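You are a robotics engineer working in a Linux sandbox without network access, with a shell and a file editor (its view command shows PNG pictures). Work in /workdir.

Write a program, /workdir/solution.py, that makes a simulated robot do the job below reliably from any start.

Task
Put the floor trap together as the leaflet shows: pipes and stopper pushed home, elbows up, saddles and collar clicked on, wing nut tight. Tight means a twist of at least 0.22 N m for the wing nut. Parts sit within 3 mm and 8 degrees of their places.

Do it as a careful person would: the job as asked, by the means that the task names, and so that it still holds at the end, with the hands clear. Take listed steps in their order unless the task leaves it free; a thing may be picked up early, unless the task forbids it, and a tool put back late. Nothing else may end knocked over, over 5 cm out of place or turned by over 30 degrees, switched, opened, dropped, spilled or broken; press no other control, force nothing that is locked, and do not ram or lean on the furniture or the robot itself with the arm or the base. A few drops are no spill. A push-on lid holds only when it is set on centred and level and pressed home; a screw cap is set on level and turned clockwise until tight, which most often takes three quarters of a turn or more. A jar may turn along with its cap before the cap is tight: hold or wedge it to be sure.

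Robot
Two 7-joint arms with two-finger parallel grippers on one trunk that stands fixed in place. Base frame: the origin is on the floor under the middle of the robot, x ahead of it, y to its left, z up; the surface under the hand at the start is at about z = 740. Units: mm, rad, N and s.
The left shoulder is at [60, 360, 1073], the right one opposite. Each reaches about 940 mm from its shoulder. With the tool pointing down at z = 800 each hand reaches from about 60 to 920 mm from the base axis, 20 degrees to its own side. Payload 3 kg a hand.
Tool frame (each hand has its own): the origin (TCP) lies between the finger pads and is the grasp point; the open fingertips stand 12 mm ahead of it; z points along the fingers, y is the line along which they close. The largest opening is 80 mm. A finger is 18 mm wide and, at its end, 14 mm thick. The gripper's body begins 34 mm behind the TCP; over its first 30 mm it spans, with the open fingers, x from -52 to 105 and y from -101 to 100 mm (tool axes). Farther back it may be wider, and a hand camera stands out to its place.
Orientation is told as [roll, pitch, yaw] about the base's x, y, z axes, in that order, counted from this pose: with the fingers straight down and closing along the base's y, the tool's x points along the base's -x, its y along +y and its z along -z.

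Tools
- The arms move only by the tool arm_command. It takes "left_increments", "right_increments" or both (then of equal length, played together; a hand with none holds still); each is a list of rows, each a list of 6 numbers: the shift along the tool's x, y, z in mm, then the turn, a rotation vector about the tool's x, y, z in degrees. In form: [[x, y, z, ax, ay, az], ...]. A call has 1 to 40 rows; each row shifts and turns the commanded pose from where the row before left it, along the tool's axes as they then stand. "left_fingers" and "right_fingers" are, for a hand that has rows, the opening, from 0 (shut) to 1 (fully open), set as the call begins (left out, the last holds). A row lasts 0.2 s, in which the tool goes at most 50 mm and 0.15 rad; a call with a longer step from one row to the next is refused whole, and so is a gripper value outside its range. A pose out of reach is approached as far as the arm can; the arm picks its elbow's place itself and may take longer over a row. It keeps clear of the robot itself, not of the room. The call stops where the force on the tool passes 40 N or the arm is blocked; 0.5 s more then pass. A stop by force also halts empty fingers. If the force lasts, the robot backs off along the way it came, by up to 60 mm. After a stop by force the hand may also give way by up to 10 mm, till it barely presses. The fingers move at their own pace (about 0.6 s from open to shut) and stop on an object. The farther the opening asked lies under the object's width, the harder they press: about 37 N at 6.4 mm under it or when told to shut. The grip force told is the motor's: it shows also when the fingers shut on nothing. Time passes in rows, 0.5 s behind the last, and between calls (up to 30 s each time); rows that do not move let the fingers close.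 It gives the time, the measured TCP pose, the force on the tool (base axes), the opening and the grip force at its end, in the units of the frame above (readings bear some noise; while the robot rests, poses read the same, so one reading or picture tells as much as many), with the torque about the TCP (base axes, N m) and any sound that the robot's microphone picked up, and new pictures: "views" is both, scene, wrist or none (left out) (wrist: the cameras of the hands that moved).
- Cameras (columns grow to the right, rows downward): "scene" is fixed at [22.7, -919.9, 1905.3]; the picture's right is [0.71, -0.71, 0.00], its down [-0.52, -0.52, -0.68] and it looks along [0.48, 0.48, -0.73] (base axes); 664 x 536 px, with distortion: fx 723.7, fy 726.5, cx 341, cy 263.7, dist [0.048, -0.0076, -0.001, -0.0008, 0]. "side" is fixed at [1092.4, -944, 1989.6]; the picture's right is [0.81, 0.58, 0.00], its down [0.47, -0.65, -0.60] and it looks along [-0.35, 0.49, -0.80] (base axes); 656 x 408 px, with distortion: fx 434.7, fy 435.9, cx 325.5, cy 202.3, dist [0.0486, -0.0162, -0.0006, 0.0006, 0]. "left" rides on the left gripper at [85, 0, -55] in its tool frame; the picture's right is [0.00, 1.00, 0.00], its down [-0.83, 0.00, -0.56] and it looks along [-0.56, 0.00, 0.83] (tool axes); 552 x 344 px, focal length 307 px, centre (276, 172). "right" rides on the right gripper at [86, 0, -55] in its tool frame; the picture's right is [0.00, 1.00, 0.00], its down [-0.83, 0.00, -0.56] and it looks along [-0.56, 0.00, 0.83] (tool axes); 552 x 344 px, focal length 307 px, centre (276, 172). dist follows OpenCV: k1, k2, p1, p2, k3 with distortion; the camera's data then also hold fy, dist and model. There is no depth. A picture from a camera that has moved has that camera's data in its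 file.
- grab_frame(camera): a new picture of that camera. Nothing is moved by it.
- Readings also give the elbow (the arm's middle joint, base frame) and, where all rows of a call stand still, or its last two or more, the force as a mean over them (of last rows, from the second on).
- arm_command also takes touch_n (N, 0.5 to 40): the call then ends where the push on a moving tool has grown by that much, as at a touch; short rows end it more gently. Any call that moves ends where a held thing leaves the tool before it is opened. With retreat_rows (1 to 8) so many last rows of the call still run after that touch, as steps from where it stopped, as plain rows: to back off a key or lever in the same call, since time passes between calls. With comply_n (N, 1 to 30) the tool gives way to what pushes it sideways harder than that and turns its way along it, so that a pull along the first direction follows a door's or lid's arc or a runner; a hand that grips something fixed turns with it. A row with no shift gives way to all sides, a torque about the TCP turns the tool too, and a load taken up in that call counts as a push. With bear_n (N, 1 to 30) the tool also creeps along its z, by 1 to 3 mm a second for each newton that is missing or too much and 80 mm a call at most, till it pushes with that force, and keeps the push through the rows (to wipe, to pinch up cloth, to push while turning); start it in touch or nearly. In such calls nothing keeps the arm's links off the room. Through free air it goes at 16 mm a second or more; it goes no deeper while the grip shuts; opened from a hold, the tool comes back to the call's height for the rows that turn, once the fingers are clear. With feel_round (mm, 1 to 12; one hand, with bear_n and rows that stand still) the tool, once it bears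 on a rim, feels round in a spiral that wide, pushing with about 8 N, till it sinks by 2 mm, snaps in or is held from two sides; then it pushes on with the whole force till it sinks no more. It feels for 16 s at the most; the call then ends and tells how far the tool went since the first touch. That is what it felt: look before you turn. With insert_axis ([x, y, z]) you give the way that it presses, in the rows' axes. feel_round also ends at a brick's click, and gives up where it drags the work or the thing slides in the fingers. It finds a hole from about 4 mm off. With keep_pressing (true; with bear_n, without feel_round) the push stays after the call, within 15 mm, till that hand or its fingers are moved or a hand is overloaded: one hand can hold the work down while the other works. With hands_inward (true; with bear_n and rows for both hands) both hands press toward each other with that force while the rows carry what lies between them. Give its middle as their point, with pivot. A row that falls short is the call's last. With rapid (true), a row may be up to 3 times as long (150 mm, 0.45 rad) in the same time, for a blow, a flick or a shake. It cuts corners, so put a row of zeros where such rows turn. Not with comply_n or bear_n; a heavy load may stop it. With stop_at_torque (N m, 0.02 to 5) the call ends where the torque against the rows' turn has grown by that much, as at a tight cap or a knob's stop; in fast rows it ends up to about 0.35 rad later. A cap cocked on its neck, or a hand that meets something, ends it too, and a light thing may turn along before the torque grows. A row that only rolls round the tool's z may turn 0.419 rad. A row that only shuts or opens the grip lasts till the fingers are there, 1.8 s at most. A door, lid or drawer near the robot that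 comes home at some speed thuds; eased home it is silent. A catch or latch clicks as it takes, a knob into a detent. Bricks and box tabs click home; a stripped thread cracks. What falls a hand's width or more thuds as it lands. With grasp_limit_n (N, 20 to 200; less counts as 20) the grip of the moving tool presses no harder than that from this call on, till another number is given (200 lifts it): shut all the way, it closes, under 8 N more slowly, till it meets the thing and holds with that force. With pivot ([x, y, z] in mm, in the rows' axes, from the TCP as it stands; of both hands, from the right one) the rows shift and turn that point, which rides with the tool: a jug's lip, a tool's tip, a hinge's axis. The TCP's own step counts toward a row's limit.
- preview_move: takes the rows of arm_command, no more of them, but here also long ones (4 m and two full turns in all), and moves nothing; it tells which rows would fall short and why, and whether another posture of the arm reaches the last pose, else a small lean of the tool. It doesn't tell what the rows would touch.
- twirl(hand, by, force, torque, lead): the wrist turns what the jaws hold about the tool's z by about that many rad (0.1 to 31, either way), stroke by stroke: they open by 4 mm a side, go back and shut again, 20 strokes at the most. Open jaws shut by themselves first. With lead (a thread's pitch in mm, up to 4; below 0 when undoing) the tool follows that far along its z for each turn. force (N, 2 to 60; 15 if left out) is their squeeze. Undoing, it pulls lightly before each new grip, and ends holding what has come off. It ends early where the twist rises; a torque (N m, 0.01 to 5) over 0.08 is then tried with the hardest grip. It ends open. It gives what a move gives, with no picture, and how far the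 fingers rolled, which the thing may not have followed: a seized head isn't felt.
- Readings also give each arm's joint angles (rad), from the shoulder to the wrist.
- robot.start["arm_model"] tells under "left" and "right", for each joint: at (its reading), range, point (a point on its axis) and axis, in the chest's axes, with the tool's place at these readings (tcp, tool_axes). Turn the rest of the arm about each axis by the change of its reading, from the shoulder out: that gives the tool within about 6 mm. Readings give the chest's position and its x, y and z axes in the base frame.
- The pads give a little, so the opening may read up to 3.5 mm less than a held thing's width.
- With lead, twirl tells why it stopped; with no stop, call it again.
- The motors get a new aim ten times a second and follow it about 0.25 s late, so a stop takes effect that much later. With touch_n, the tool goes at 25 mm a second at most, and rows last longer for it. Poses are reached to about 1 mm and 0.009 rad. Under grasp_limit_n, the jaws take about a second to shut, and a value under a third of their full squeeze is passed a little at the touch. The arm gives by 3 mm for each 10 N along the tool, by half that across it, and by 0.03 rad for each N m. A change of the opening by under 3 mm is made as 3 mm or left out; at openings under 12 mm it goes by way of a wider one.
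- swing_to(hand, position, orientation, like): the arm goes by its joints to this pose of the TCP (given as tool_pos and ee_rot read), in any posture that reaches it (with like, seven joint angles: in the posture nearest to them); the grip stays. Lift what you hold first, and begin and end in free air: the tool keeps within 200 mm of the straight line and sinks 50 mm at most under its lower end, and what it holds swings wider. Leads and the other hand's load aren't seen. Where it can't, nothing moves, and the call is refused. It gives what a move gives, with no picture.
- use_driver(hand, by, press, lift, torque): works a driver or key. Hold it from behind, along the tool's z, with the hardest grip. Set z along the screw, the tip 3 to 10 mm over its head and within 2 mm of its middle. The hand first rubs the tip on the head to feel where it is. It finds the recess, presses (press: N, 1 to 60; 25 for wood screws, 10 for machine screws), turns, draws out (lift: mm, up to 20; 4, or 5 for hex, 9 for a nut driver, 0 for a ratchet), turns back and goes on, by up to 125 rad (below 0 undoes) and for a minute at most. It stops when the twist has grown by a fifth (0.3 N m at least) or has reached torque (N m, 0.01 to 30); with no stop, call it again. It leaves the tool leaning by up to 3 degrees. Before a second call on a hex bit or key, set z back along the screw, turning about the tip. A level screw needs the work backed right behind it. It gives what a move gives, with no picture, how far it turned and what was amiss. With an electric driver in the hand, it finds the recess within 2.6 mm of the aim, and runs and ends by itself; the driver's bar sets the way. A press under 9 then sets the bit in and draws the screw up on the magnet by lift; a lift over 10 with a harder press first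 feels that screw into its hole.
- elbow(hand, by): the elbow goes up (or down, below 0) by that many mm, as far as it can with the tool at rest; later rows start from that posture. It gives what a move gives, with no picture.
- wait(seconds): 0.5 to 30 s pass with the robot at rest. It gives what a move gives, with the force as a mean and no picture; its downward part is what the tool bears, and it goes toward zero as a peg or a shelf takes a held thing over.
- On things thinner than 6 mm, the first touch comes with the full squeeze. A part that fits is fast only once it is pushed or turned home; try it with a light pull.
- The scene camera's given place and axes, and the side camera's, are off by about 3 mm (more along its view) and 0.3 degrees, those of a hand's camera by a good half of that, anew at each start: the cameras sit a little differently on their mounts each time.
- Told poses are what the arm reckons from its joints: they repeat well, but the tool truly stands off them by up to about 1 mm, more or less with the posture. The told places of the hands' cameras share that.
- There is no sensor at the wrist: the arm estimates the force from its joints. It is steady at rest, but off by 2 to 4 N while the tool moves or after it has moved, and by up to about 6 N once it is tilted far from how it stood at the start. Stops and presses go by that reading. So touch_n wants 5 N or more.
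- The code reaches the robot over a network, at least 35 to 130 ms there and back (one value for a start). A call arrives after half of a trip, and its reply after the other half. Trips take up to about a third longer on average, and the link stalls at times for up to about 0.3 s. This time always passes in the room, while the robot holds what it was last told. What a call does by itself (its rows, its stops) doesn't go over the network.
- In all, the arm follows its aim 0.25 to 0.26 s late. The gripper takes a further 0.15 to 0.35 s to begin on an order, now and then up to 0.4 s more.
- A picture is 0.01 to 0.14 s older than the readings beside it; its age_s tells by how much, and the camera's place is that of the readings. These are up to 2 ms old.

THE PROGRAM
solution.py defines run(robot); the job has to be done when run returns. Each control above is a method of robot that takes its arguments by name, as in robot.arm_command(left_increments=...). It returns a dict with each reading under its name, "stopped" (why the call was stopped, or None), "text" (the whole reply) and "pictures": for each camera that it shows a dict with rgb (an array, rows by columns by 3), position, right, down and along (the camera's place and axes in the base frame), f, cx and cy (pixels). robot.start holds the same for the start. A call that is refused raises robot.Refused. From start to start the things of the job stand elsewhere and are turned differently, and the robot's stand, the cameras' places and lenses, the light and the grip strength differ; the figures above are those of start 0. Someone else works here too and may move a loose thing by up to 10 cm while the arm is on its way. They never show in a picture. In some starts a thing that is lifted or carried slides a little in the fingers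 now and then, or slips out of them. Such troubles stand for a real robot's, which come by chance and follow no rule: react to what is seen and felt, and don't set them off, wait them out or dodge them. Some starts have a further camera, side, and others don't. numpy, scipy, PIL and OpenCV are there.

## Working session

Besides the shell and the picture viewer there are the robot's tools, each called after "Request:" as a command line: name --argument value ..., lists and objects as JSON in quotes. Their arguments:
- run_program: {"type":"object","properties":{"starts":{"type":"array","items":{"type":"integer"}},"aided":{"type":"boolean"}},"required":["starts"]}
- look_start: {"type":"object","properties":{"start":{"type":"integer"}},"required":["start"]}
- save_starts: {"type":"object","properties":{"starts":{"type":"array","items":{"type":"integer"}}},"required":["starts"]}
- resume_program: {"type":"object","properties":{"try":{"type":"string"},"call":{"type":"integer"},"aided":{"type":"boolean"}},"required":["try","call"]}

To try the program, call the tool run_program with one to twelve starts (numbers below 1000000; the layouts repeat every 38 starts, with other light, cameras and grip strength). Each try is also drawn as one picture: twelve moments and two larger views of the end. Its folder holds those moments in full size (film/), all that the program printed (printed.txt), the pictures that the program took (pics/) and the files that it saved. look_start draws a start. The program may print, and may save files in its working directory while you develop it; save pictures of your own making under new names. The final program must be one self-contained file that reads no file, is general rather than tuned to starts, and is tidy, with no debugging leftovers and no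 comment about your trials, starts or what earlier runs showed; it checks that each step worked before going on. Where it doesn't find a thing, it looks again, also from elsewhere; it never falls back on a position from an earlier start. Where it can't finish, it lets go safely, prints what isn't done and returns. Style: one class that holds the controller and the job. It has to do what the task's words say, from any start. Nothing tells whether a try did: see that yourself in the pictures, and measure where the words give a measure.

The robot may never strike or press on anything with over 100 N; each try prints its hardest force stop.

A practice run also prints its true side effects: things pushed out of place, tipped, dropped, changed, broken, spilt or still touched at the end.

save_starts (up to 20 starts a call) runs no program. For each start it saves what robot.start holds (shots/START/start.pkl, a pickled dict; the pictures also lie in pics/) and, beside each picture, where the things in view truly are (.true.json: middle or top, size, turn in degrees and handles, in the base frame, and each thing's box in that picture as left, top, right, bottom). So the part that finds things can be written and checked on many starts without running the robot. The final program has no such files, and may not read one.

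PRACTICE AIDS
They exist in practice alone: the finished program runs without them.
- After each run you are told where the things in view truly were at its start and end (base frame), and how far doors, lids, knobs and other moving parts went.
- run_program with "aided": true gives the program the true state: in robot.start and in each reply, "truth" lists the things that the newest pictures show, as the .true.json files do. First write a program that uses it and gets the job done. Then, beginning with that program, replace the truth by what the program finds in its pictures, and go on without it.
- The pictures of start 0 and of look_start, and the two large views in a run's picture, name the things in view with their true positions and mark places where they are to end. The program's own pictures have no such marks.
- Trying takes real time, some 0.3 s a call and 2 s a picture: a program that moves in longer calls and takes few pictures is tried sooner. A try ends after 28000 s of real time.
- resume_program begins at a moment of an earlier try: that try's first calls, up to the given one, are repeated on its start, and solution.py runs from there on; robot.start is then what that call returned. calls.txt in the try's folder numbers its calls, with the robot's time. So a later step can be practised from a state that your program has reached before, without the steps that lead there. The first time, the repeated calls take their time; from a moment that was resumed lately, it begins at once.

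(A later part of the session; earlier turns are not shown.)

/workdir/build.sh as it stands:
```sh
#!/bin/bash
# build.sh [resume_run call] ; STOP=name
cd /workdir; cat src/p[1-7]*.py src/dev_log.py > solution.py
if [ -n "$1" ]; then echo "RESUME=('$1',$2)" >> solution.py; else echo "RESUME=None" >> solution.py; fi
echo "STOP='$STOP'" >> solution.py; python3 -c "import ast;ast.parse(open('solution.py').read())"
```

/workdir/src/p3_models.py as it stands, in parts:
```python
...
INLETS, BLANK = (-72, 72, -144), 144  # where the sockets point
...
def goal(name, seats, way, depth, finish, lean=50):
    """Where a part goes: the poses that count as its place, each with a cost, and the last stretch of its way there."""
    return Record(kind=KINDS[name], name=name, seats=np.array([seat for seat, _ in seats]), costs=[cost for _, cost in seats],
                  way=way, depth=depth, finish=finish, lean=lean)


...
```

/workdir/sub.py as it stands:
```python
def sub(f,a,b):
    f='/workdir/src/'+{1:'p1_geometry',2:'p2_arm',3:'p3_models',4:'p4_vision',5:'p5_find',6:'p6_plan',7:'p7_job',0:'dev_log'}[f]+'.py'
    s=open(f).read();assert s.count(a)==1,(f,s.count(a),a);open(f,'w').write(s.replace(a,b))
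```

View /workdir/runs/021_start0/film.png

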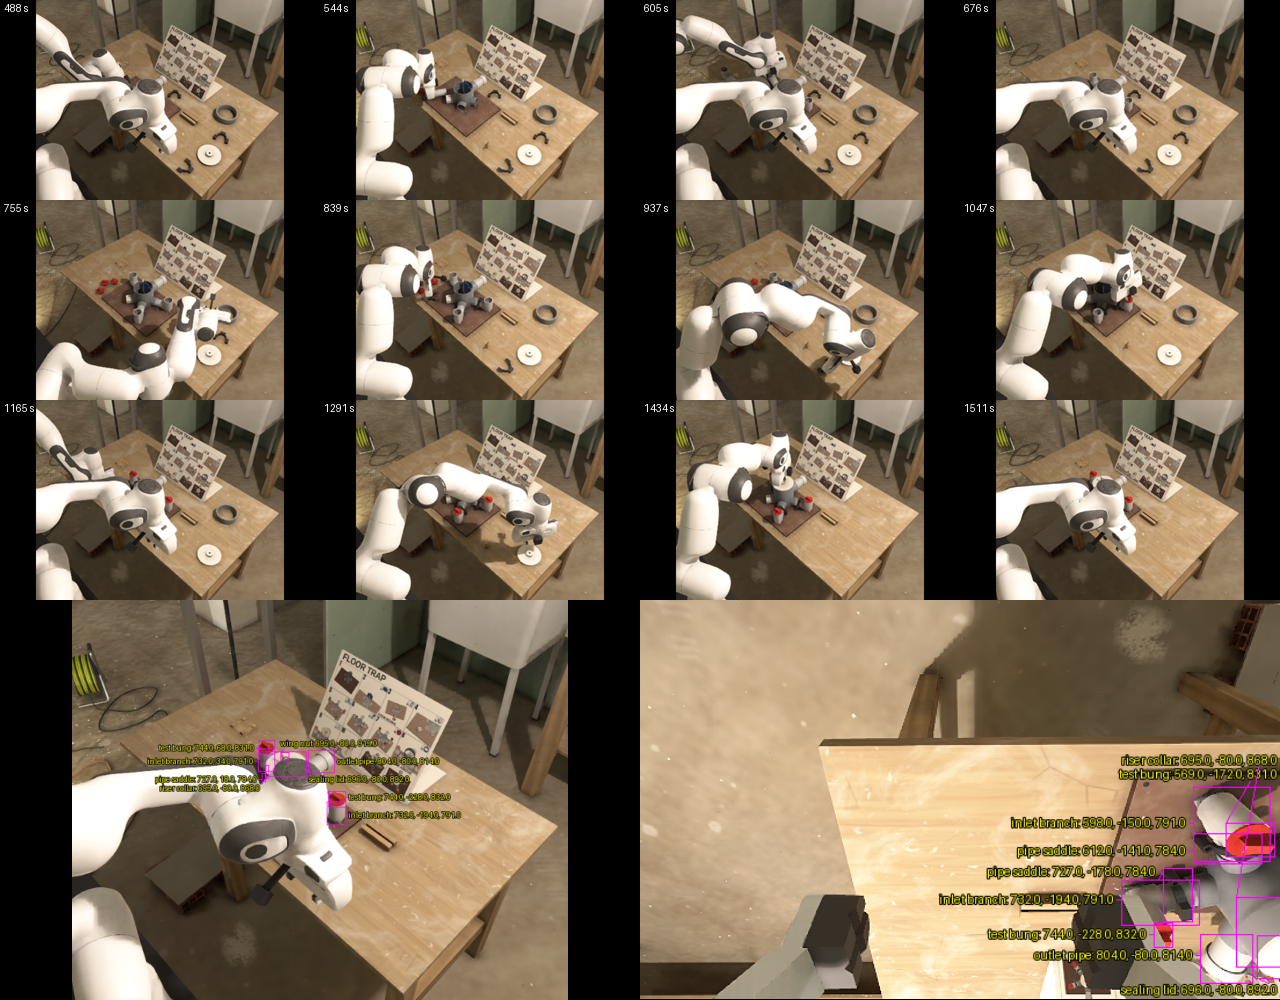

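```bash
cd /workdir; grep " enter " runs/021_start0/log.txt | cut -c1-190 | sed 's/F changed.*/TOUCH/'; grep " screw " runs/021_start0/log.txt | cut -c1-150 | awk 'NR<8 || NR>45' | head -60; grep -n "arm_command" runs/021_start0/calls.txt | sed -n '1,3p' | cut -c1-200; ls pics tmp | head -60 | tr '\n' ' '
```

```text
   #275 enter r [ 744.4 -231.7  800. ] F[ 0  0 -1] T0.13 w47.2  
   #309 enter l [744.   70.6 800.7] F[ 0 -1 -1] T-0.03 w47.2  
   #339 enter l [ 564.8 -173.7  799.7] F[-2 -1 -1] T-0.02 w47.2  
   #412 enter r [ 727.4 -178.5  817.8] F[0 0 0] T0.12 w27.0  
   #480 enter l [727.9  20.2 815.7] F[-2 -2 -1] T-0.04 w27.0  
   #530 enter r [ 613.  -140.3  817. ] F[ 1 -1 -3] T0.08 w27.0  
   #558 enter r [ 744.  -229.   853.8] F[ 0 -2  4] T0.11 w11.2  
   #559 enter r [ 744.1 -227.7  848.7] F[-2 -2  0] T0.19 w11.2 row 3 (right): it sank and bears again, or is held from two sides the right tool went since the first touch: [0.3, 1.2, -5.4]
   #603 enter l [744.   69.  851.9] F[-1  0  7] T-0.02 w11.4  
   #604 enter l [742.8  69.1 847.7] F[ 1 -1 -1] T-0.06 w11.4 row 3 (left): it sank and bears again, or is held from two sides the left tool went since the first touch: [-1.2, 0.0, -4.4]
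   #642 enter l [ 569.2 -170.9  852.2] F[-2 -1  6] T-0.07 w11.4  
   #643 enter l [ 569.7 -170.6  847. ] F[-3 -1  1] T-0.19 w11.4 row 3 (left): it sank and bears again, or is held from two sides the left tool went since the first touch: [0.3, 0.3, -5.1]
   #681 enter r [ 649.1 -110.   890.2] F[ 0 -1  1] T0.08 w6.4  
   #718 enter r [696.5 -81.7 907.3] F[ 1 -2 -2] T0.15 w30.6  
   #744 enter r [696.2 -81.  930.4] F[ 1  0 -2] T0.06 w17.0  
   #750 screw r [696.  -81.4 927.5] F[ 0 -2 -1] T-0.03 w58.4  
   #751 screw r [693.5 -79.9 922.9] F[ 0  0 -1] T0.06 w58.4  
   #752 screw r [694.8 -79.2 923.5] F[6 3 0] T0.12 w17.3  
   #753 screw r [696.  -81.2 923.1] F[ 1 -2 -1] T0.18 w17.3  
   #754 screw r [696.  -81.2 923.1] F[ 0 -1 -1] T0.15 w58.6  
   #755 screw r [693.4 -80.7 922.6] F[ 0  0 -3] T0.09 w58.6  
   #756 screw r [694.8 -79.4 922.9] F[ 8  1 -1] T0.00 w17.3  
   #795 screw r [692.8 -80.  916.7] F[ 2 -2 -3] T0.13 w57.4  
   #796 screw r [694.9 -79.7 917.3] F[ 5  0 -2] T0.09 w17.0  
   #797 screw r [695.9 -81.  916.8] F[-2 -2  1] T0.15 w17.0  
   #798 screw r [696.  -81.1 915.9] F[1 0 0] T0.05 w58.2  
   #799 screw r [693.3 -79.8 916. ] F[0 0 0] T0.00 w58.2  
   #800 screw r [695.1 -79.5 917.1] F[ 6  2 -2] T0.09 w17.0  
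   #801 screw r [695.5 -80.  916.7] F[ 1 -1  0] T0.15 w16.2 row 4 (right): the torque grew by the amount asked 
   #802 screw r [695.6 -79.8 916.7] F[ 1 -1 -1] T0.42 w16.2  
   #803 screw r [695.6 -79.8 916.7] F[ 2 -1 -1] T0.38 w16.2  
   #804 screw r [695.6 -80.  916.7] F[1 0 0] T0.35 w16.3  
   #805 screw r [695.6 -80.  916.7] F[ 2 -1  0] T0.32 w16.3  
   #806 screw r [695.7 -79.9 916.7] F[ 0 -2 -1] T0.47 w16.6  
   #807 screw r [695.6 -79.9 916.7] F[ 1 -1 -1] T0.26 w16.6  
   #808 screw r [695.5 -80.1 916.7] F[-2 -3  0] T0.51 w17.0  
   #809 screw r [695.5 -80.1 916.7] F[-2 -3  0] T0.40 w17.0  
   #810 screw r [695.6 -80.1 916.7] F[-2 -3  1] T0.59 w17.0  
   #811 screw r [695.5 -80.1 916.7] F[-2 -3  0] T0.51 w17.0  
   #812 screw r [695.6 -80.2 916.7] F[-2 -4  0] T0.49 w17.0  
   #813 screw r [695.6 -80.2 916.7] F[-2 -4  0] T0.29 w17.0  
   #814 screw r [695.5 -80.2 916.7] F[-4 -4  1] T0.49 w17.0  
   #815 screw r [695.5 -80.2 916.7] F[-3 -4  0] T0.61 w17.1  
1:1 4.3 s arm_command
3:3 6.2 s arm_command
4:4 10.4 s arm_command
pics:  tmp: a.png a.txt after.txt b.png b.txt before.txt c.png cal.pkl cams.pkl col.pkl d.png o1 o2 parts.pkl trap.pkl 
```

```bash
cd /workdir; df -h /workdir | tail -1; du -sh runs/021_start0; free -m | head -2; python3 - <<'E'
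from sub import sub
sub(3,'180, 14, "snap") for a in INLETS','180, 14, "rest") for a in INLETS')
sub(7,'37 if goal.finish == "snap" else 6)','{"snap": 37, "rest": 12}.get(goal.finish, 6))')
E
./build.sh; cat > mon.sh <<'E'
#!/bin/bash
while true; do echo "$(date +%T) $(free -m | awk 'NR==2{print $3}') $(ps -eo rss,pcpu,cmd | grep -v grep | grep -i python | awk '{printf "%d/%d ", $1/1024, $2}')"; sleep 60; done > /workdir/tmp/mon.txt
E
chmod +x mon.sh; (setsid nohup ./mon.sh >/dev/null 2>&1 &)
```

```text
/dev/vda        252G  2.3G   79G   3% /
28M	runs/021_start0
               total        used        free      shared  buff/cache   available
Mem:            3984         295        3762          13         101        3689
```

Request:
run_program --starts '[1,3,4,5,6,8]'

```text
start 1: the program ran to its end; ended at 1407 s after 764 calls; force stops 1, the hardest at 40 N; side effects: none; picture: runs/022_start1/film.png
truly, at the start (base frame, mm): test bung middle [838.0, 230.0, 756.0], turned -158.0 degrees; test bung middle [795.0, 75.0, 756.0], turned -129.0 degrees; test bung middle [852.0, 358.0, 756.0], turned -177.0 degrees; siphon baffle middle [731.0, -205.0, 787.0], turned -90.0 degrees; sealing lid middle [630.0, -392.0, 752.0], turned -99.0 degrees; inlet branch middle [499.0, 425.0, 777.0], turned -176.0 degrees; pipe saddle middle [501.0, -462.0, 748.0], turned 3.0 degrees; inlet branch middle [580.0, 404.0, 777.0], turned 173.0 degrees; pipe saddle middle [822.0, -137.0, 748.0], turned -135.0 degrees; inlet branch middle [679.0, 324.0, 777.0], turned 179.0 degrees; pipe saddle middle [478.0, -238.0, 748.0], turned 180.0 degrees; blanking stopper middle [770.0, 332.0, 763.0], turned 173.0 degrees; outlet pipe middle [768.0, 445.0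, 772.0], turned -180.0 degrees; riser collar middle [793.0, -358.0, 759.0], turned 92.0 degrees; wing nut middle [567.0, -158.0, 750.0], turned -15.0 degrees
truly, at the end (base frame, mm): test bung middle [693.0, -79.0, 835.0], turned 85.0 degrees; test bung middle [520.0, -22.0, 833.0], turned -89.0 degrees; test bung middle [693.0, 218.0, 835.0], turned -90.0 degrees; siphon baffle middle [669.0, 70.0, 830.0], turned 90.0 degrees; sealing lid middle [645.0, 70.0, 892.0], turned 78.0 degrees; inlet branch middle [548.0, 0.0, 791.0], turned -54.0 degrees; pipe saddle middle [562.0, 9.0, 784.0], turned -144.0 degrees; inlet branch middle [682.0, 183.0, 791.0], turned 162.0 degrees; pipe saddle middle [677.0, -28.0, 784.0], turned -72.0 degrees; inlet branch middle [682.0, -44.0, 791.0], turned 18.0 degrees; pipe saddle middle [677.0, 168.0, 784.0], turned 72.0 degrees; blanking stopper middle [580.0, 117.0, 777.0], turned -126.0 degrees; outlet pipe middle [754.0, 70.0, 814.0], turned 90.0 degrees; riser collar middle [645.0, 70.0, 868.0], turned 138.0 degrees; wing nut middle [645.0, 70.0, 915.0], turned -8.0 degrees

start 3: the program ran to its end; ended at 1383 s after 755 calls; force stops 0; side effects: none; picture: runs/022_start3/film.png
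truly, at the start (base frame, mm): test bung middle [488.0, 163.0, 756.0], turned -88.0 degrees; test bung middle [623.0, 170.0, 756.0], turned 86.0 degrees; test bung middle [808.0, 3.0, 756.0], turned -118.0 degrees; siphon baffle middle [731.0, -355.0, 787.0], turned -90.0 degrees; sealing lid middle [626.0, -516.0, 752.0], turned 46.0 degrees; inlet branch middle [526.0, 265.0, 777.0], turned -178.0 degrees; pipe saddle middle [810.0, -205.0, 748.0], turned 159.0 degrees; inlet branch middle [601.0, 297.0, 777.0], turned -176.0 degrees; pipe saddle middle [567.0, -360.0, 748.0], turned -30.0 degrees; inlet branch middle [691.0, 307.0, 777.0], turned -179.0 degrees; pipe saddle middle [489.0, -548.0, 748.0], turned -160.0 degrees; blanking stopper middle [781.0, 145.0, 763.0], turned -158.0 degrees; outlet pipe middle [768.0, 295.0, 772.0], turned -180.0 degrees; riser collar middle [838.0, -544.0, 759.0], turned 59.0 degrees; wing nut middle [868.0, -333.0, 750.0], turned -160.0 degrees
truly, at the end (base frame, mm): test bung middle [519.0, -171.0, 832.0], turned 91.0 degrees; test bung middle [693.0, -229.0, 833.0], turned -90.0 degrees; test bung middle [693.0, 68.0, 836.0], turned 89.0 degrees; siphon baffle middle [669.0, -80.0, 830.0], turned 90.0 degrees; sealing lid middle [645.0, -81.0, 892.0], turned 71.0 degrees; inlet branch middle [682.0, -194.0, 791.0], turned 18.0 degrees; pipe saddle middle [677.0, -178.0, 784.0], turned -72.0 degrees; inlet branch middle [548.0, -150.0, 791.0], turned -54.0 degrees; pipe saddle middle [677.0, 18.0, 784.0], turned -108.0 degrees; inlet branch middle [682.0, 33.0, 791.0], turned 162.0 degrees; pipe saddle middle [562.0, -141.0, 784.0], turned -144.0 degrees; blanking stopper middle [580.0, -33.0, 777.0], turned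 -126.0 degrees; outlet pipe middle [754.0, -80.0, 814.0], turned 90.0 degrees; riser collar middle [645.0, -80.0, 868.0], turned 13.0 degrees; wing nut middle [645.0, -80.0, 915.0], turned 141.0 degrees

start 4: the program ran to its end; ended at 2361 s after 1218 calls; force stops 0; side effects: none; picture: runs/022_start4/film.png
truly, at the start (base frame, mm): test bung middle [487.0, 158.0, 756.0], turned -170.0 degrees; test bung middle [708.0, 164.0, 756.0], turned 164.0 degrees; test bung middle [804.0, 16.0, 756.0], turned -131.0 degrees; siphon baffle middle [731.0, -355.0, 787.0], turned -90.0 degrees; sealing lid middle [541.0, -531.0, 752.0], turned -84.0 degrees; inlet branch middle [516.0, 275.0, 777.0], turned -176.0 degrees; pipe saddle middle [619.0, -337.0, 769.0], turned 89.0 degrees; inlet branch middle [595.0, 310.0, 777.0], turned 174.0 degrees; pipe saddle middle [731.0, -554.0, 748.0], turned 126.0 degrees; inlet branch middle [678.0, 302.0, 777.0], turned 172.0 degrees; pipe saddle middle [808.0, -114.0, 748.0], turned -16.0 degrees; blanking stopper middle [803.0, 150.0, 763.0], turned 151.0 degrees; outlet pipe middle [768.0, 295.0, 772.0], turned -180.0 degrees; riser collar middle [902.0, -425.0, 759.0], turned -158.0 degrees; wing nut middle [465.0, -316.0, 750.0], turned -114.0 degrees
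truly, at the end (base frame, mm): test bung middle [487.0, 158.0, 756.0], turned -170.0 degrees; test bung middle [708.0, 164.0, 756.0], turned 164.0 degrees; test bung middle [582.0, 160.0, 757.0], turned -89.0 degrees; siphon baffle middle [669.0, -80.0, 830.0], turned 90.0 degrees; sealing lid middle [541.0, -531.0, 752.0], turned -84.0 degrees; inlet branch middle [548.0, -150.0, 791.0], turned -54.0 degrees; pipe saddle middle [677.0, -178.0, 784.0], turned -72.0 degrees; inlet branch middle [682.0, 33.0, 791.0], turned 162.0 degrees; pipe saddle middle [677.0, 18.0, 784.0], turned -109.0 degrees; inlet branch middle [682.0, -194.0, 791.0], turned 18.0 degrees; pipe saddle middle [660.0, 346.0, 769.0], turned -132.0 degrees; blanking stopper middle [580.0, -33.0, 777.0], turned -126.0 degrees; outlet pipe middle [754.0, -80.0, 814.0], turned 90.0 degrees; riser collar middle [902.0, -425.0, 759.0], turned -158.0 degrees; wing nut middle [465.0, -316.0, 750.0], turned -114.0 degrees

start 5: the program ran to its end; ended at 1521 s after 820 calls; force stops 0; side effects: none; picture: runs/022_start5/film.png
truly, at the start (base frame, mm): test bung middle [630.0, 286.0, 756.0], turned 2.0 degrees; test bung middle [855.0, 180.0, 756.0], turned 41.0 degrees; test bung middle [759.0, 295.0, 756.0], turned 133.0 degrees; siphon baffle middle [781.0, -255.0, 787.0], turned -90.0 degrees; sealing lid middle [677.0, -461.0, 752.0], turned -77.0 degrees; inlet branch middle [547.0, 371.0, 777.0], turned 176.0 degrees; pipe saddle middle [642.0, -334.0, 748.0], turned -78.0 degrees; inlet branch middle [625.0, 398.0, 777.0], turned 174.0 degrees; pipe saddle middle [912.0, -301.0, 748.0], turned -119.0 degrees; inlet branch middle [728.0, 428.0, 777.0],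 turned -162.0 degrees; pipe saddle middle [847.0, -142.0, 748.0], turned -132.0 degrees; blanking stopper middle [868.0, 271.0, 763.0], turned -166.0 degrees; outlet pipe middle [818.0, 394.0, 772.0], turned -180.0 degrees; riser collar middle [854.0, -433.0, 759.0], turned -100.0 degrees; wing nut middle [576.0, -238.0, 750.0], turned -70.0 degrees
truly, at the end (base frame, mm): test bung middle [570.0, -72.0, 832.0], turned 88.0 degrees; test bung middle [744.0, -128.0, 834.0], turned -90.0 degrees; test bung middle [743.0, 168.0, 836.0], turned 90.0 degrees; siphon baffle middle [719.0, 20.0, 830.0], turned 90.0 degrees; sealing lid middle [695.0, 20.0, 892.0], turned -50.0 degrees; inlet branch middle [732.0, -94.0, 791.0], turned 18.0 degrees; pipe saddle middle [612.0, -41.0, 784.0], turned -144.0 degrees; inlet branch middle [732.0, 133.0, 791.0], turned 162.0 degrees; pipe saddle middle [727.0, 118.0, 784.0], turned 71.0 degrees; inlet branch middle [598.0, -50.0, 791.0], turned -54.0 degrees; pipe saddle middle [727.0, -78.0, 784.0], turned -72.0 degrees; blanking stopper middle [630.0, 67.0, 777.0], turned -126.0 degrees; outlet pipe middle [804.0, 20.0, 814.0], turned 90.0 degrees; riser collar middle [695.0, 20.0, 868.0], turned -81.0 degrees; wing nut middle [695.0, 20.0, 915.0], turned 168.0 degrees

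start 6: the program ran to its end; ended at 1567 s after 830 calls; force stops 1, the hardest at 41 N; side effects: none; picture: runs/022_start6/film.png
truly, at the start (base frame, mm): test bung middle [573.0, 302.0, 756.0], turned -167.0 degrees; test bung middle [713.0, 269.0, 756.0], turned -79.0 degrees; test bung middle [897.0, 300.0, 756.0], turned -107.0 degrees; siphon baffle middle [782.0, -255.0, 787.0], turned -90.0 degrees; sealing lid middle [670.0, -376.0, 752.0], turned 88.0 degrees; inlet branch middle [562.0, 415.0, 777.0], turned 161.0 degrees; pipe saddle middle [633.0, -251.0, 748.0], turned -135.0 degrees; inlet branch middle [656.0, 428.0, 777.0], turned -180.0 degrees; pipe saddle middle [859.0, -307.0, 748.0], turned 8.0 degrees; inlet branch middle [730.0, 386.0, 777.0], turned 173.0 degrees; pipe saddle middle [838.0, -197.0, 748.0], turned -155.0 degrees; blanking stopper middle [793.0, 258.0, 763.0], turned 159.0 degrees; outlet pipe middle [818.0, 395.0, 772.0], turned -180.0 degrees; riser collar middle [847.0, -444.0, 759.0], turned -94.0 degrees; wing nut middle [542.0, -362.0, 750.0], turned 22.0 degrees
truly, at the end (base frame, mm): test bung middle [568.0, -72.0, 832.0], turned 90.0 degrees; test bung middle [742.0, -134.0, 832.0], turned -91.0 degrees; test bung middle [742.0, 169.0, 832.0], turned 93.0 degrees; siphon baffle middle [719.0, 20.0, 830.0], turned -90.0 degrees; sealing lid middle [695.0, 20.0, 892.0], turned 145.0 degrees; inlet branch middle [598.0, -50.0, 791.0], turned -54.0 degrees; pipe saddle middle [727.0, 118.0, 784.0], turned 73.0 degrees; inlet branch middle [732.0, 134.0, 791.0], turned 162.0 degrees; pipe saddle middle [612.0, -41.0, 784.0], turned -144.0 degrees; inlet branch middle [732.0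, -99.0, 790.0], turned 17.0 degrees; pipe saddle middle [727.0, -78.0, 784.0], turned -72.0 degrees; blanking stopper middle [630.0, 67.0, 777.0], turned -126.0 degrees; outlet pipe middle [804.0, 20.0, 814.0], turned 90.0 degrees; riser collar middle [695.0, 20.0, 868.0], turned -58.0 degrees; wing nut middle [695.0, 20.0, 915.0], turned 11.0 degrees

start 8: the program ran to its end; ended at 874 s after 454 calls; force stops 0; side effects: none; picture: runs/022_start8/film.png
truly, at the start (base frame, mm): test bung middle [550.0, 183.0, 756.0], turned 33.0 degrees; test bung middle [819.0, -31.0, 756.0], turned 156.0 degrees; test bung middle [679.0, 212.0, 756.0], turned -7.0 degrees; siphon baffle middle [731.0, -355.0, 787.0], turned -90.0 degrees; sealing lid middle [644.0, -552.0, 752.0], turned -97.0 degrees; inlet branch middle [506.0, 297.0, 777.0], turned -179.0 degrees; pipe saddle middle [615.0, -398.0, 748.0], turned -179.0 degrees; inlet branch middle [586.0, 341.0, 777.0], turned 172.0 degrees; pipe saddle middle [494.0, -276.0, 769.0], turned 71.0 degrees; inlet branch middle [662.0, 333.0, 777.0], turned 179.0 degrees; pipe saddle middle [679.0, -287.0, 769.0], turned -94.0 degrees; blanking stopper middle [825.0, 193.0, 763.0], turned -156.0 degrees; outlet pipe middle [768.0, 295.0, 772.0], turned -180.0 degrees; riser collar middle [852.0, -528.0, 759.0], turned 96.0 degrees; wing nut middle [523.0, -465.0, 750.0], turned 18.0 degrees
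truly, at the end (base frame, mm): test bung middle [550.0, 183.0, 756.0], turned 33.0 degrees; test bung middle [520.0, -601.0, 757.0], turned -121.0 degrees; test bung middle [679.0, 212.0, 756.0], turned -7.0 degrees; siphon baffle middle [669.0, -80.0, 830.0], turned 90.0 degrees; sealing lid middle [644.0, -552.0, 752.0], turned -97.0 degrees; inlet branch middle [682.0, -194.0, 791.0], turned 18.0 degrees; pipe saddle middle [677.0, 18.0, 784.0], turned -108.0 degrees; inlet branch middle [548.0, -150.0, 791.0], turned -54.0 degrees; pipe saddle middle [677.0, -178.0, 784.0], turned 108.0 degrees; inlet branch middle [682.0, 33.0, 791.0], turned 162.0 degrees; pipe saddle middle [679.0, -287.0, 769.0], turned -94.0 degrees; blanking stopper middle [580.0, -33.0, 777.0], turned -126.0 degrees; outlet pipe middle [754.0, -80.0, 814.0], turned 90.0 degrees; riser collar middle [852.0, -528.0, 759.0], turned 96.0 degrees; wing nut middle [523.0, -465.0, 750.0], turned 18.0 degrees
```

```bash
cd /workdir; sed -n '2p;10p;20p;30p;40p' tmp/mon.txt; cat > ev.sh <<'E'
#!/bin/bash
# ev.sh run : the notable events of a run
for d in "$@"; do echo "== $d"; grep -E "Trying|While|may not|Not done|put together|Traceback|Error|find_lost|LOST|REFUSED|passed its limit|leant|thud|crack|left the|end pics|blocked|slid|fell" runs/$d/log.txt | sed 's/F\[[^]]*\] T[-0-9.]* //; s/(the readings.*//' | cut -c1-${W:-150} | uniq -c | sed 's/^ *1 //' | head -${N:-25}; done
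E
chmod +x ev.sh; ./ev.sh 022_start{1,3,4,5,6,8}
```

```text
== 022_start1
Trying again: the saddle is not where it was.
#402 t746 find_lost 4 sad(array([529., 360., 769.]), array([0., 0., 1.]))
Trying again: the lid is not where it was.
#634 t1174 find_lost 4 lid(array([ 550., -340.,  752.]), array([0., 0., 1.]))
   #731 screw r [645.6  70.8 916.7] w30.2 row 2 (right): F passed its limit at 40 N 
The floor trap is put together.
#764 t1407 end pics 125 cpu 85
== 022_start3
Trying again: the outlet is not where it was.
#184 t399 find_lost 4 out(array([ 540., -201.,  779.]), array([0., 0., 1.]))
The floor trap is put together.
#755 t1383 end pics 125 cpu 87
== 022_start4
   #439 arm_command l [615.1 257.9 860.3] w0.0 row 8 (left): the held thing left the tool 
Trying again: the saddle slipped out of the fingers.
#454 t862 find_lost 4 sadLOST
#498 t950 find_lost 11 sadLOST
#544 t1038 find_lost 12 sadLOST
#583 t1120 find_lost 4 sadLOST
#625 t1205 find_lost 11 sadLOST
#671 t1292 find_lost 12 sadLOST
#713 t1367 find_lost 4 sadLOST
#755 t1452 find_lost 11 sadLOST
#801 t1540 find_lost 12 sadLOST
Trying again: no saddle is to be seen.
#815 t1566 find_lost 4 sadLOST
#856 t1650 find_lost 11 sadLOST
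#902 t1737 find_lost 12 sadLOST
Trying again: no saddle is to be seen.
#916 t1763 find_lost 4 sadLOST
#957 t1847 find_lost 11 sadLOST
#1003 t1935 find_lost 12 sadLOST
Trying again: no saddle is to be seen.
#1017 t1961 find_lost 4 sadLOST
#1058 t2045 find_lost 11 sadLOST
#1104 t2133 find_lost 12 sadLOST
Trying again: no saddle is to be seen.
#1118 t2160 find_lost 4 sadLOST
== 022_start5
   lea[1001   21  873] lid[ 676 -460  752] bra[625 398 776] bra[729 428 776] braLOST out[818 394 771] sto[867 270 763] col[ 852 -433  759] baf[ 780 -2
#140 t300 find_lost 11 bra(array([546., 372., 776.]), array([0.1, 0. , 1. ]))
Trying again: the baffle lies otherwise than was thought.
Trying again: the saddle is not where it was.
#517 t972 find_lost 4 sad(array([ 548., -371.,  748.]), array([-1.,  0., -0.]))
The floor trap is put together.
#820 t1521 end pics 137 cpu 86
== 022_start6
Trying again: the stopper is not where it was.
#188 t398 find_lost 4 sto(array([846., 258., 763.]), array([0., 0., 1.]))
   #267 arm_command l [ 737.5 -124.2  816.3] w46.8 row 1 (left): F passed its limit at 41 N 
The branch may not be fast.
Trying again: the saddle is not where it was.
#447 t839 find_lost 4 sad(array([ 573., -253.,  748.]), array([-1.,  0., -0.]))
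Trying again: the saddle lies otherwise than was thought.
The floor trap is put together.
#830 t1567 end pics 135 cpu 89
== 022_start8
   lea[ 963 -123  873] lid[ 644 -552  752] bra[662 333 776] bra[586 340 776] bra[506 297 776] out[768 294 771] sto[825 193 763] col[ 852 -527  759] ba
#140 t309 find_lost 11 sad(array([ 493., -275.,  769.]), array([0., 0., 1.]))
      2 Trying again: the baffle lies otherwise than was thought.
      7 Trying again: no grip leads the saddle to its place.
While backing off, the left hand did not get through.
Trying again: no grip leads the saddle to its place.
While backing off, the left hand did not get through.
Trying again: no grip leads the saddle to its place.
While backing off, the left hand did not get through.
Trying again: no grip leads the saddle to its place.
While backing off, the left hand did not get through.
Trying again: no grip leads the saddle to its place.
While backing off, the left hand did not get through.
Trying again: no grip leads the saddle to its place.
While backing off, the left hand did not get through.
Trying again: no grip leads the saddle to its place.
While backing off, the left hand did not get through.
Trying again: no grip leads the saddle to its place.
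While backing off, the left hand did not get through.
Not done: saddle, bung, bung, bung, collar, lid, nut
#454 t874 end pics 83 cpu 80sed: can't read tmp/mon.txt: No such file or directory
```

```bash
cd /workdir; for s in 1 3 5; do awk '/TAKE/{p=($4=="bung" && $NF=="home")} p' runs/022_start$s/log.txt | grep -v "seen\|seat \[" | sed 's/row 3 (.*): it sank and bears again, or is held from two sides the .* tool went since the first touch/SANK/; s/F changed.*/TOUCH/' | cut -c1-130; done | head -70
```

```text
#482 t885 TAKE bung l [838. 230. 756.] cost 0.7 w12 lean 5>5 sw [0. 0.] home
   held [ 2.8  1.1  0.1 -0.1 -1.   0.2] q 0.65/150 0.66/152
   held [-0.2  0.2 -0.1  0.   0.4 -0.6] q 0.62/150 0.63/148
   #502 enter l [694.7 -79.5 853. ] F[-3  1  8] T-0.03 w11.4  
   #503 enter l [692.9 -78.4 850. ] F[ 0 -3  0] T-0.12 w11.4 SANK: [-1.8, 1.0, -3.1]
   ahead 4.5
   push False calls 5 F [-5.3  1.  12.3] ahead 4.3
   verify [-0.4 -1.   4.4  1.4 -0.4 -3.7] q0.63/117
#512 t942 TAKE bung l [853. 358. 756.] cost 0.7 w12 lean 5>5 sw [0. 0.] home
   held [ 1.7 -2.3 -0.1  0.1 -0.8 -0.4] q 0.59/163 0.46/143
   held [-0.1 -0.2  0.3 -0.1 -0.   0.1] q 0.61/158 0.62/157
   #530 enter l [694.5 218.9 852.8] F[-1  0  2] T-0.24 w11.4 row 10 (left): TOUCH
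   #531 enter l [693.3 218.5 849.1] F[0 0 0] T-0.28 w11.4 SANK: [-1.2, -0.5, -3.4]
   ahead 2.9
   push False calls 4 F [-4.9  1.3 12.3] ahead 2.8
   verify [-0.6  0.5  3.5 -0.1 -1.1  0.1] q0.63/119
#539 t991 TAKE bung l [800. 580. 756.] cost 0.6 w12 lean 0>0 sw [0. 0.] home
   held [-0.6  1.2 -0.2 -0.2 -1.1  0.2] q 0.60/121 0.60/121
   held [ 0.   0.2  0.1  0.  -0.  -0.2] q 0.66/124 0.66/124
   #556 enter l [519.5 -20.2 852.7] F[-1  3  8] T-0.22 w11.4  
   #557 enter l [520.5 -19.  848.2] F[-2  0  3] T-0.21 w11.4 SANK: [0.8, 1.0, -4.4]
   ahead 2.8
   push False calls 5 F [-5.7  3.7 15.8] ahead 2.3
   verify [-0.2 -0.6  1.7  0.5 -0.4  0.4] q0.64/111
#500 t943 TAKE bung r [623. 171. 756.] cost 0.6 w12 lean 0>0 sw [0. 0.] home
   held [-0.   0.6  0.2 -0.3 -1.2 -0.6] q 0.68/127 0.68/127
   held [-0.1  0.3 -0.3 -0.1  0.3 -0.3] q 0.69/122 0.67/127
   #517 enter r [ 694.1 -227.9  852.6] F[-1  1 11] T-0.02 w11.2  
   #518 enter r [ 692.5 -228.   848.9] F[1 2 3] T-0.09 w11.2 SANK: [-1.4, -0.3, -3.6]
   ahead 3.4
   push False calls 5 F [-3.1  0.8 15.6] ahead 2.2
   verify [ 0.4  0.5  1.6  0.5  0.4 -0. ] q0.64/109
#527 t991 TAKE bung r [560. 160. 756.] cost 0.6 w12 lean 0>0 sw [0. 0.] home
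   held [ 0.3 -0.5  0.5  0.  -1.3 -0.2] q 0.66/126 0.66/128
   held [ 0.3  0.1 -0.3 -0.   0.   0.1] q 0.68/127 0.68/128
   #544 enter r [693.   70.9 853.2] F[-3 -2  4] T0.08 w11.2 row 10 (right): TOUCH
   #545 enter r [691.7  69.9 851.9] F[-2  2  1] T0.08 w11.2 SANK: [-1.5, -0.9, -1.2]
   ahead 5.8
   push False calls 6 F [-4.7  0.4 13.8] ahead 4.8
   verify [ 0.1 -0.6  4.   0.4 -0.5 -0.2] q0.68/108
#555 t1036 TAKE bung r [487. 163. 756.] cost 0.6 w12 lean 0>0 sw [0. 0.] home
   held [-0.1  0.6  0.6 -0.1 -1.3  0.2] q 0.72/126 0.71/126
   held [-0.   0.   0.   0.   0.2  0.2] q 0.70/128 0.70/126
   #573 enter r [ 518.8 -171.1  852.5] F[-1  3  9] T0.05 w11.2  
   #574 enter r [ 518.6 -170.   847.1] F[0 0 4] T-0.15 w11.2 SANK: [-0.2, 1.0, -5.2]
   ahead 0.6
   push False calls 4 F [-4.8 -2.4 16.7] ahead 0.1
   verify [-1.2  0.6  0.3 -0.   0.2  0.4] q0.65/110
#567 t1062 TAKE bung l [855. 179. 756.] cost 3.1 w12 lean 25>25 sw [0. 0.] home
   held [-1.1 -1.3 -1.3  0.4 -1.3 -0.4] q 0.56/73 0.59/70
   held [ 0.4 -0.6  0.   0.1 -0.7  0.2] q 0.62/98 0.67/82
   #588 enter l [ 743.8 -128.9  855. ] F[1 1 8] T0.15 w11.2  
   #589 enter l [ 743.9 -129.2  851.5] F[3 0 2] T-0.01 w11.2 SANK: [0.0, -0.2, -3.6]
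   ahead 3.4
   push False calls 6 F [-3.6  3.1 15.4] ahead 3.2
   verify [-0.1  0.5  2.6 -0.2 -0.   0.6] q0.56/107
#599 t1122 TAKE bung l [758. 295. 756.] cost 0.6 w12 lean 0>0 sw [0. 0.] home
   held [ 1.2  1.  -0.6 -0.2 -0.5  0.2] q 0.62/135 0.61/136
   held [ 0.1  0.1 -0.  -0.1 -0.2 -0.1] q 0.62/135 0.62/135
   #616 enter l [744.  168.1 851.8] F[-2  1  9] T0.33 w11.2  
   #617 enter l [742.5 168.6 850.6] F[3 0 1] T0.22 w11.2 SANK: [-1.6, 0.3, -1.2]
   ahead 6.2
   push False calls 6 F [-1.1  1.  15.6] ahead 5.2
   verify [-0.7  0.1  4.4 -1.   0.   0.3] q0.60/109
#627 t1168 TAKE bung l [629. 286. 756.] cost 0.6 w12 lean 0>0 sw [0. 0.] home
   held [-0.7  0.9  0.6 -0.2 -1.2  0.1] q 0.59/128 0.58/124
   held [ 0.2  0.2 -0.1 -0.   0.6  0.1] q 0.59/126 0.59/124
   #644 enter l [568.2 -70.1 851.9] F[4 3 8] T0.35 w11.2  
   #645 enter l [569.8 -70.7 845.7] F[2 1 3] T0.20 w11.2 SANK: [1.6, -0.3, -6.2]
   ahead 0.3
```

```bash
cd /workdir; sed -n '/TAKE branch/,/may not be fast/p' runs/022_start6/log.txt | cut -c1-200 | head -22; grep -B8 -A8 "#731 screw" runs/022_start1/log.txt | cut -c1-140
```

```text
#234 t479 TAKE branch l [730. 385. 776.] cost 6.9 w47 lean 33>30 sw [0. 0.] home
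   seen [ 0.1 -0.7  0.2] q0.60 w 46.9
   held [-5.1 -1.1 -0.5  0.3  0.6  0.5] q 0.34/183 0.58/171
   seat [ 0.7 -0.9  0. ] q0.70/100
   held [ 0.3 -0.3  0.1 -0.   0.1  0.1] q 0.59/164 0.71/175
   seat [ 0.9 -0.   0. ] q0.81/68
   #251 enter l [ 744.3 -130.4  813.3] F[-2 -1 -2] T0.20 w46.9  
   ahead 2.3
   #267 arm_command l [ 737.5 -124.2  816.3] F[ 4 -4 -2] T0.14 w46.8 row 1 (left): F passed its limit at 41 N (the readings are from after the stop) 
   push False calls 16 F [ 3.9 -4.3 -1.9] ahead -5.7
   verify [ 1.4  3.5 -0.6 -0.5  0.4  2. ] q0.64/188
The branch may not be fast.
#271 t532 TAKE branch l [656. 428. 776.] cost 2.0 w47 lean 3>0 sw [0. 0.] home
   seen [ 0.1 -1.2  0.2] q0.59 w 47.2
   held [-1.5 -2.4  0.1  0.4  0.1 -0.1] q 0.68/122 0.71/122
   seat [-0.7 -0.  -0. ] q0.61/172
   held [ 0.2 -0.3  0.3 -0.5 -0.1 -0.2] q 0.80/126 0.82/126
   seat [-0.4  0.2 -0.1] q0.54/122
   #288 enter l [743.4 174.3 800.8] F[-2  2  0] T-0.31 w47.2  
   ahead 3.9
   #299 arm_command l [742.7 168.1 799.3] F[ 9 19 -6] T-0.51 w47.2  heard: snap
   push True calls 11 F [ 8.6 19.  -6.1] ahead -2.2
   #723 screw r [645.4  70.5 918.1] F[6 1 1] T-0.09 w17.3  
   #724 screw r [645.4  70.5 918.1] F[2 1 0] T-0.10 w58.4  
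   #725 screw r [644.3  70.6 917.2] F[ 3  0 -1] T0.13 w58.4  
   #726 screw r [644.2  70.6 917.2] F[4 2 0] T0.06 w30.2  
   #727 screw r [644.1  70.2 916.7] F[ 6 -1  2] T0.24 w30.2  
   #728 screw r [644.1  70.2 916.7] F[2 0 1] T0.13 w58.2  
   #729 screw r [645.2  70.3 917.7] F[3 1 0] T0.02 w58.2  
   #730 screw r [644.6  70.6 916.6] F[ 3  2 -1] T0.22 w30.2  
   #731 screw r [645.6  70.8 916.7] F[ 1  2 -1] T0.15 w30.2 row 2 (right): F passed its limit at 40 N (the readings are from after the stop)
   #732 screw r [646.4  70.8 916.6] F[ 4  1 -1] T0.41 w30.2  
   #733 screw r [646.4  70.8 916.6] F[ 5  1 -1] T0.30 w30.2  
   #734 screw r [645.7  71.  916.8] F[ 5  2 -2] T0.64 w30.6  
   #735 screw r [645.7  71.  916.8] F[ 4  1 -1] T0.43 w30.6  
   #736 screw r [645.7  71.  916.8] F[1 1 2] T0.44 w30.6  
   #737 screw r [645.7  71.  916.7] F[1 2 0] T0.42 w30.6  
   #738 screw r [645.8  70.9 916.7] F[2 2 2] T0.70 w30.7  
   #739 screw r [645.8  70.9 916.7] F[2 2 0] T0.48 w30.7  
```

```bash
cd /workdir; export OMP_NUM_THREADS=1; grep "TAKE\|seen" runs/022_start8/log.txt | cut -c1-120 | head -30; sed -n '/^#4[0-9]* t[0-9]* TAKE saddle/,/find_lost/p' runs/022_start4/log.txt | cut -c1-150 | tail -12; ls runs/022_start8/*.pkl runs/022_start4/views* | tr '\n' ' '; cat t10.py | head -30
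```

```text
#140 t309 TAKE bung r [819. -31. 756.] cost 7.8 w30 lean 10>10 sw [0.  0.5] [ 520. -600.  740.]
   seen [0.7 0.2 0.7] q0.54 w 31.1
#161 t363 TAKE baffle r [ 731. -355.  787.] cost 0.5 w32 lean 8>10 sw [0. 0.] home
   seen [  5.3   0.1 179.9] q0.50 w 45.1
#166 t377 TAKE baffle r [ 733. -355.  787.] cost 0.5 w32 lean 8>10 sw [0. 0.] home
   seen [  -5.     0.1 -179.7] q0.47 w 45.1
#172 t390 TAKE baffle r [ 732. -355.  787.] cost 0.5 w32 lean 8>10 sw [0. 0.] home
   seen [-0.9 -0.8 -0.2] q0.36 w 31.1
#194 t438 TAKE outlet l [768. 294. 771.] cost 3.7 w50 lean 12>31 sw [0. 0.] home
   seen [ 0.6  0.6 -0.2] q0.69 w 48.6
#225 t490 TAKE stopper l [825. 193. 763.] cost 2.6 w45 lean 20>20 sw [0. 0.] home
   seen [0.6 0.6 0.3] q0.55 w 45.1
#253 t533 TAKE branch r [506. 297. 776.] cost 4.7 w47 lean 13>10 sw [0. 0.] home
   seen [0.6 0.1 0.1] q0.54 w 47.2
#288 t596 TAKE branch l [662. 333. 776.] cost 4.2 w47 lean 3>0 sw [0. 0.] home
   seen [-0.1 -0.4  0.2] q0.63 w 46.9
#321 t645 TAKE branch l [586. 340. 776.] cost 1.1 w47 lean 3>0 sw [0. 0.] home
   seen [ 0.1 -0.5  0.2] q0.62 w 47.2
#353 t691 TAKE saddle r [ 493. -275.  769.] cost 0.9 w28 lean 10>10 sw [0. 0.] home
   seen [ 0.8 -0.5  0.6] q0.47 w 26.9
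#386 t743 TAKE saddle r [ 615. -397.  748.] cost 11.8 w28 lean 26>65 sw [0. 0.] [540.  60. 752.]
   seen [-0.7 -0.  -0.1] q0.49 w 26.9
#405 t784 TAKE saddle l [540.  60. 781.] cost 0.8 w28 lean 10>10 sw [0. 0.] home
   seen [-1.   0.4 -0.2] q0.57 w 26.9
#406 t764 TAKE saddle l [ 520. -380.  748.] cost 11.7 w28 lean 26>65 sw [0. 0.] [520. 360. 740.]
   seen [ 1.  -0.1 -0.3] q0.60 w 27.0
   held [-1.3  0.  -1.8 -0.1 -0.4  0.3] q 0.67/48 0.87/30
   #425 arm_command l [529.9 360.5 799.9] F[ 0 -1 -1] T-0.13 w27.0 row 10 (left): F changed by as much as was asked; the commanded pose now lies on th
#428 t812 TAKE saddle l [520. 360. 769.] cost 0.8 w28 lean 10>10 sw [0. 0.] home
   seen [-0.1 -0.4  0.2] q0.58 w 27.3
   #439 arm_command l [615.1 257.9 860.3] F[ 1 -1  0] T-0.09 w0.0 row 8 (left): the held thing left the tool 
Trying again: the saddle slipped out of the fingers.
#454 t862 find_lost 4 sadLOST
runs/022_start4/views_1003.pkl runs/022_start4/views_1017.pkl runs/022_start4/views_1058.pkl runs/022_start4/views_1104.pkl runs/022_start4/views_1118.pkl runs/022_start4/views_1159.pkl runs/022_start4/views_1205.pkl runs/022_start4/views_454.pkl runs/022_start4/views_498.pkl runs/022_start4/views_544.pkl runs/022_start4/views_583.pkl runs/022_start4/views_625.pkl runs/022_start4/views_671.pkl runs/022_start4/views_713.pkl runs/022_start4/views_755.pkl runs/022_start4/views_801.pkl runs/022_start4/views_815.pkl runs/022_start4/views_856.pkl runs/022_start4/views_902.pkl runs/022_start4/views_916.pkl runs/022_start4/views_957.pkl runs/022_start8/state_161.pkl runs/022_start8/state_166.pkl runs/022_start8/state_172.pkl runs/022_start8/state_194.pkl runs/022_start8/state_225.pkl runs/022_start8/state_253.pkl runs/022_start8/state_288.pkl runs/022_start8/state_321.pkl runs/022_start8/state_353.pkl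 runs/022_start8/state_386.pkl runs/022_start8/state_405.pkl runs/022_start8/state_437.pkl runs/022_start8/state_438.pkl runs/022_start8/state_439.pkl runs/022_start8/state_440.pkl runs/022_start8/state_441.pkl runs/022_start8/state_442.pkl runs/022_start8/state_443.pkl runs/022_start8/state_444.pkl runs/022_start8/state_445.pkl runs/022_start8/state_446.pkl runs/022_start8/state_447.pkl runs/022_start8/state_448.pkl runs/022_start8/state_449.pkl runs/022_start8/state_450.pkl runs/022_start8/state_98.pkl runs/022_start8/views_140.pkl runs/022_start8/views_98.pkl from t9 import *
def diag(m,tag,kind,poses,ground):
    g=grips_of(kind);own=np.array([own_costs(kind,p) for p in poses]);r,c=np.nonzero(np.isfinite(own));tools=poses[r]@g.tool[c]
    pts,mm=hand_points(tools,g.opening[c],g.width[c]);hr=headroom(ground,pts,mm);hb=hr[:,mm==1].min(1);hf=hr[:,mm==0].min(1)
    line='%s grips %d own %d body %d fingers %d both %d'%(tag,len(g.tool),len(r),(hb>=0).sum(),(hf>=0).sum(),((hb>=0)&(hf>=0)).sum())
    k=(hb>=0)&(hf>=0)
    for h,ch in zip('rl',m.chains):
        q,ok=postures(ch,tools);a=arm_room(ground,*arm_balls(ch,q));line+=' | %s ik %d +hand %d +arm %d'%(h,ok.sum(),(ok&k).sum(),(ok&k&(a>=0)).sum())
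        if (ok&k).any() and not (ok&k&(a>=0)).any():line+=' best %.0f'%a[ok&k].max()
    print(line)
class M(Mock):
    def advance(self,goal):
        self.n=getattr(self,'n',0)+1 if getattr(self,'g',None) is goal else 0;self.g=goal
        if self.n>3:self.recover()
        return super().advance(goal)
    def recover(self):
        g=self.goals[0];th=self.loose(g.seats[0,:3,3],g.name)[0];ground=self.map_without(th)
        print(self.line);print(g.name,(inverse(self.trap)@th.pose)[:3,3],'yaw %.0f'%heading(th.pose[:3,1]));diag(self,'  take',th.kind,th.pose[None],ground);diag(self,'  seat',th.kind,g.seats,ground);diag(self,'  entry',th.kind,shift(*-g.way*(g.depth+8))@g.seats,ground)
        im=np.clip((self.map_without()[0]-740)*2,0,255).astype(np.uint8)[50:370,65:715][::-1,::-1];ims.append(cv2.applyColorMap(im,cv2.COLORMAP_TURBO))
        raise SystemError
if __name__=='__main__':
  ims=[]
  for s in map(int,sys.argv[1:]):
    m=M(Record(start=st));m.s=s
    try:m.assemble()
    except SystemError:pass
  if ims:sheet(ims,'tmp/a.png',2,1.1,sys.argv[1:])
```

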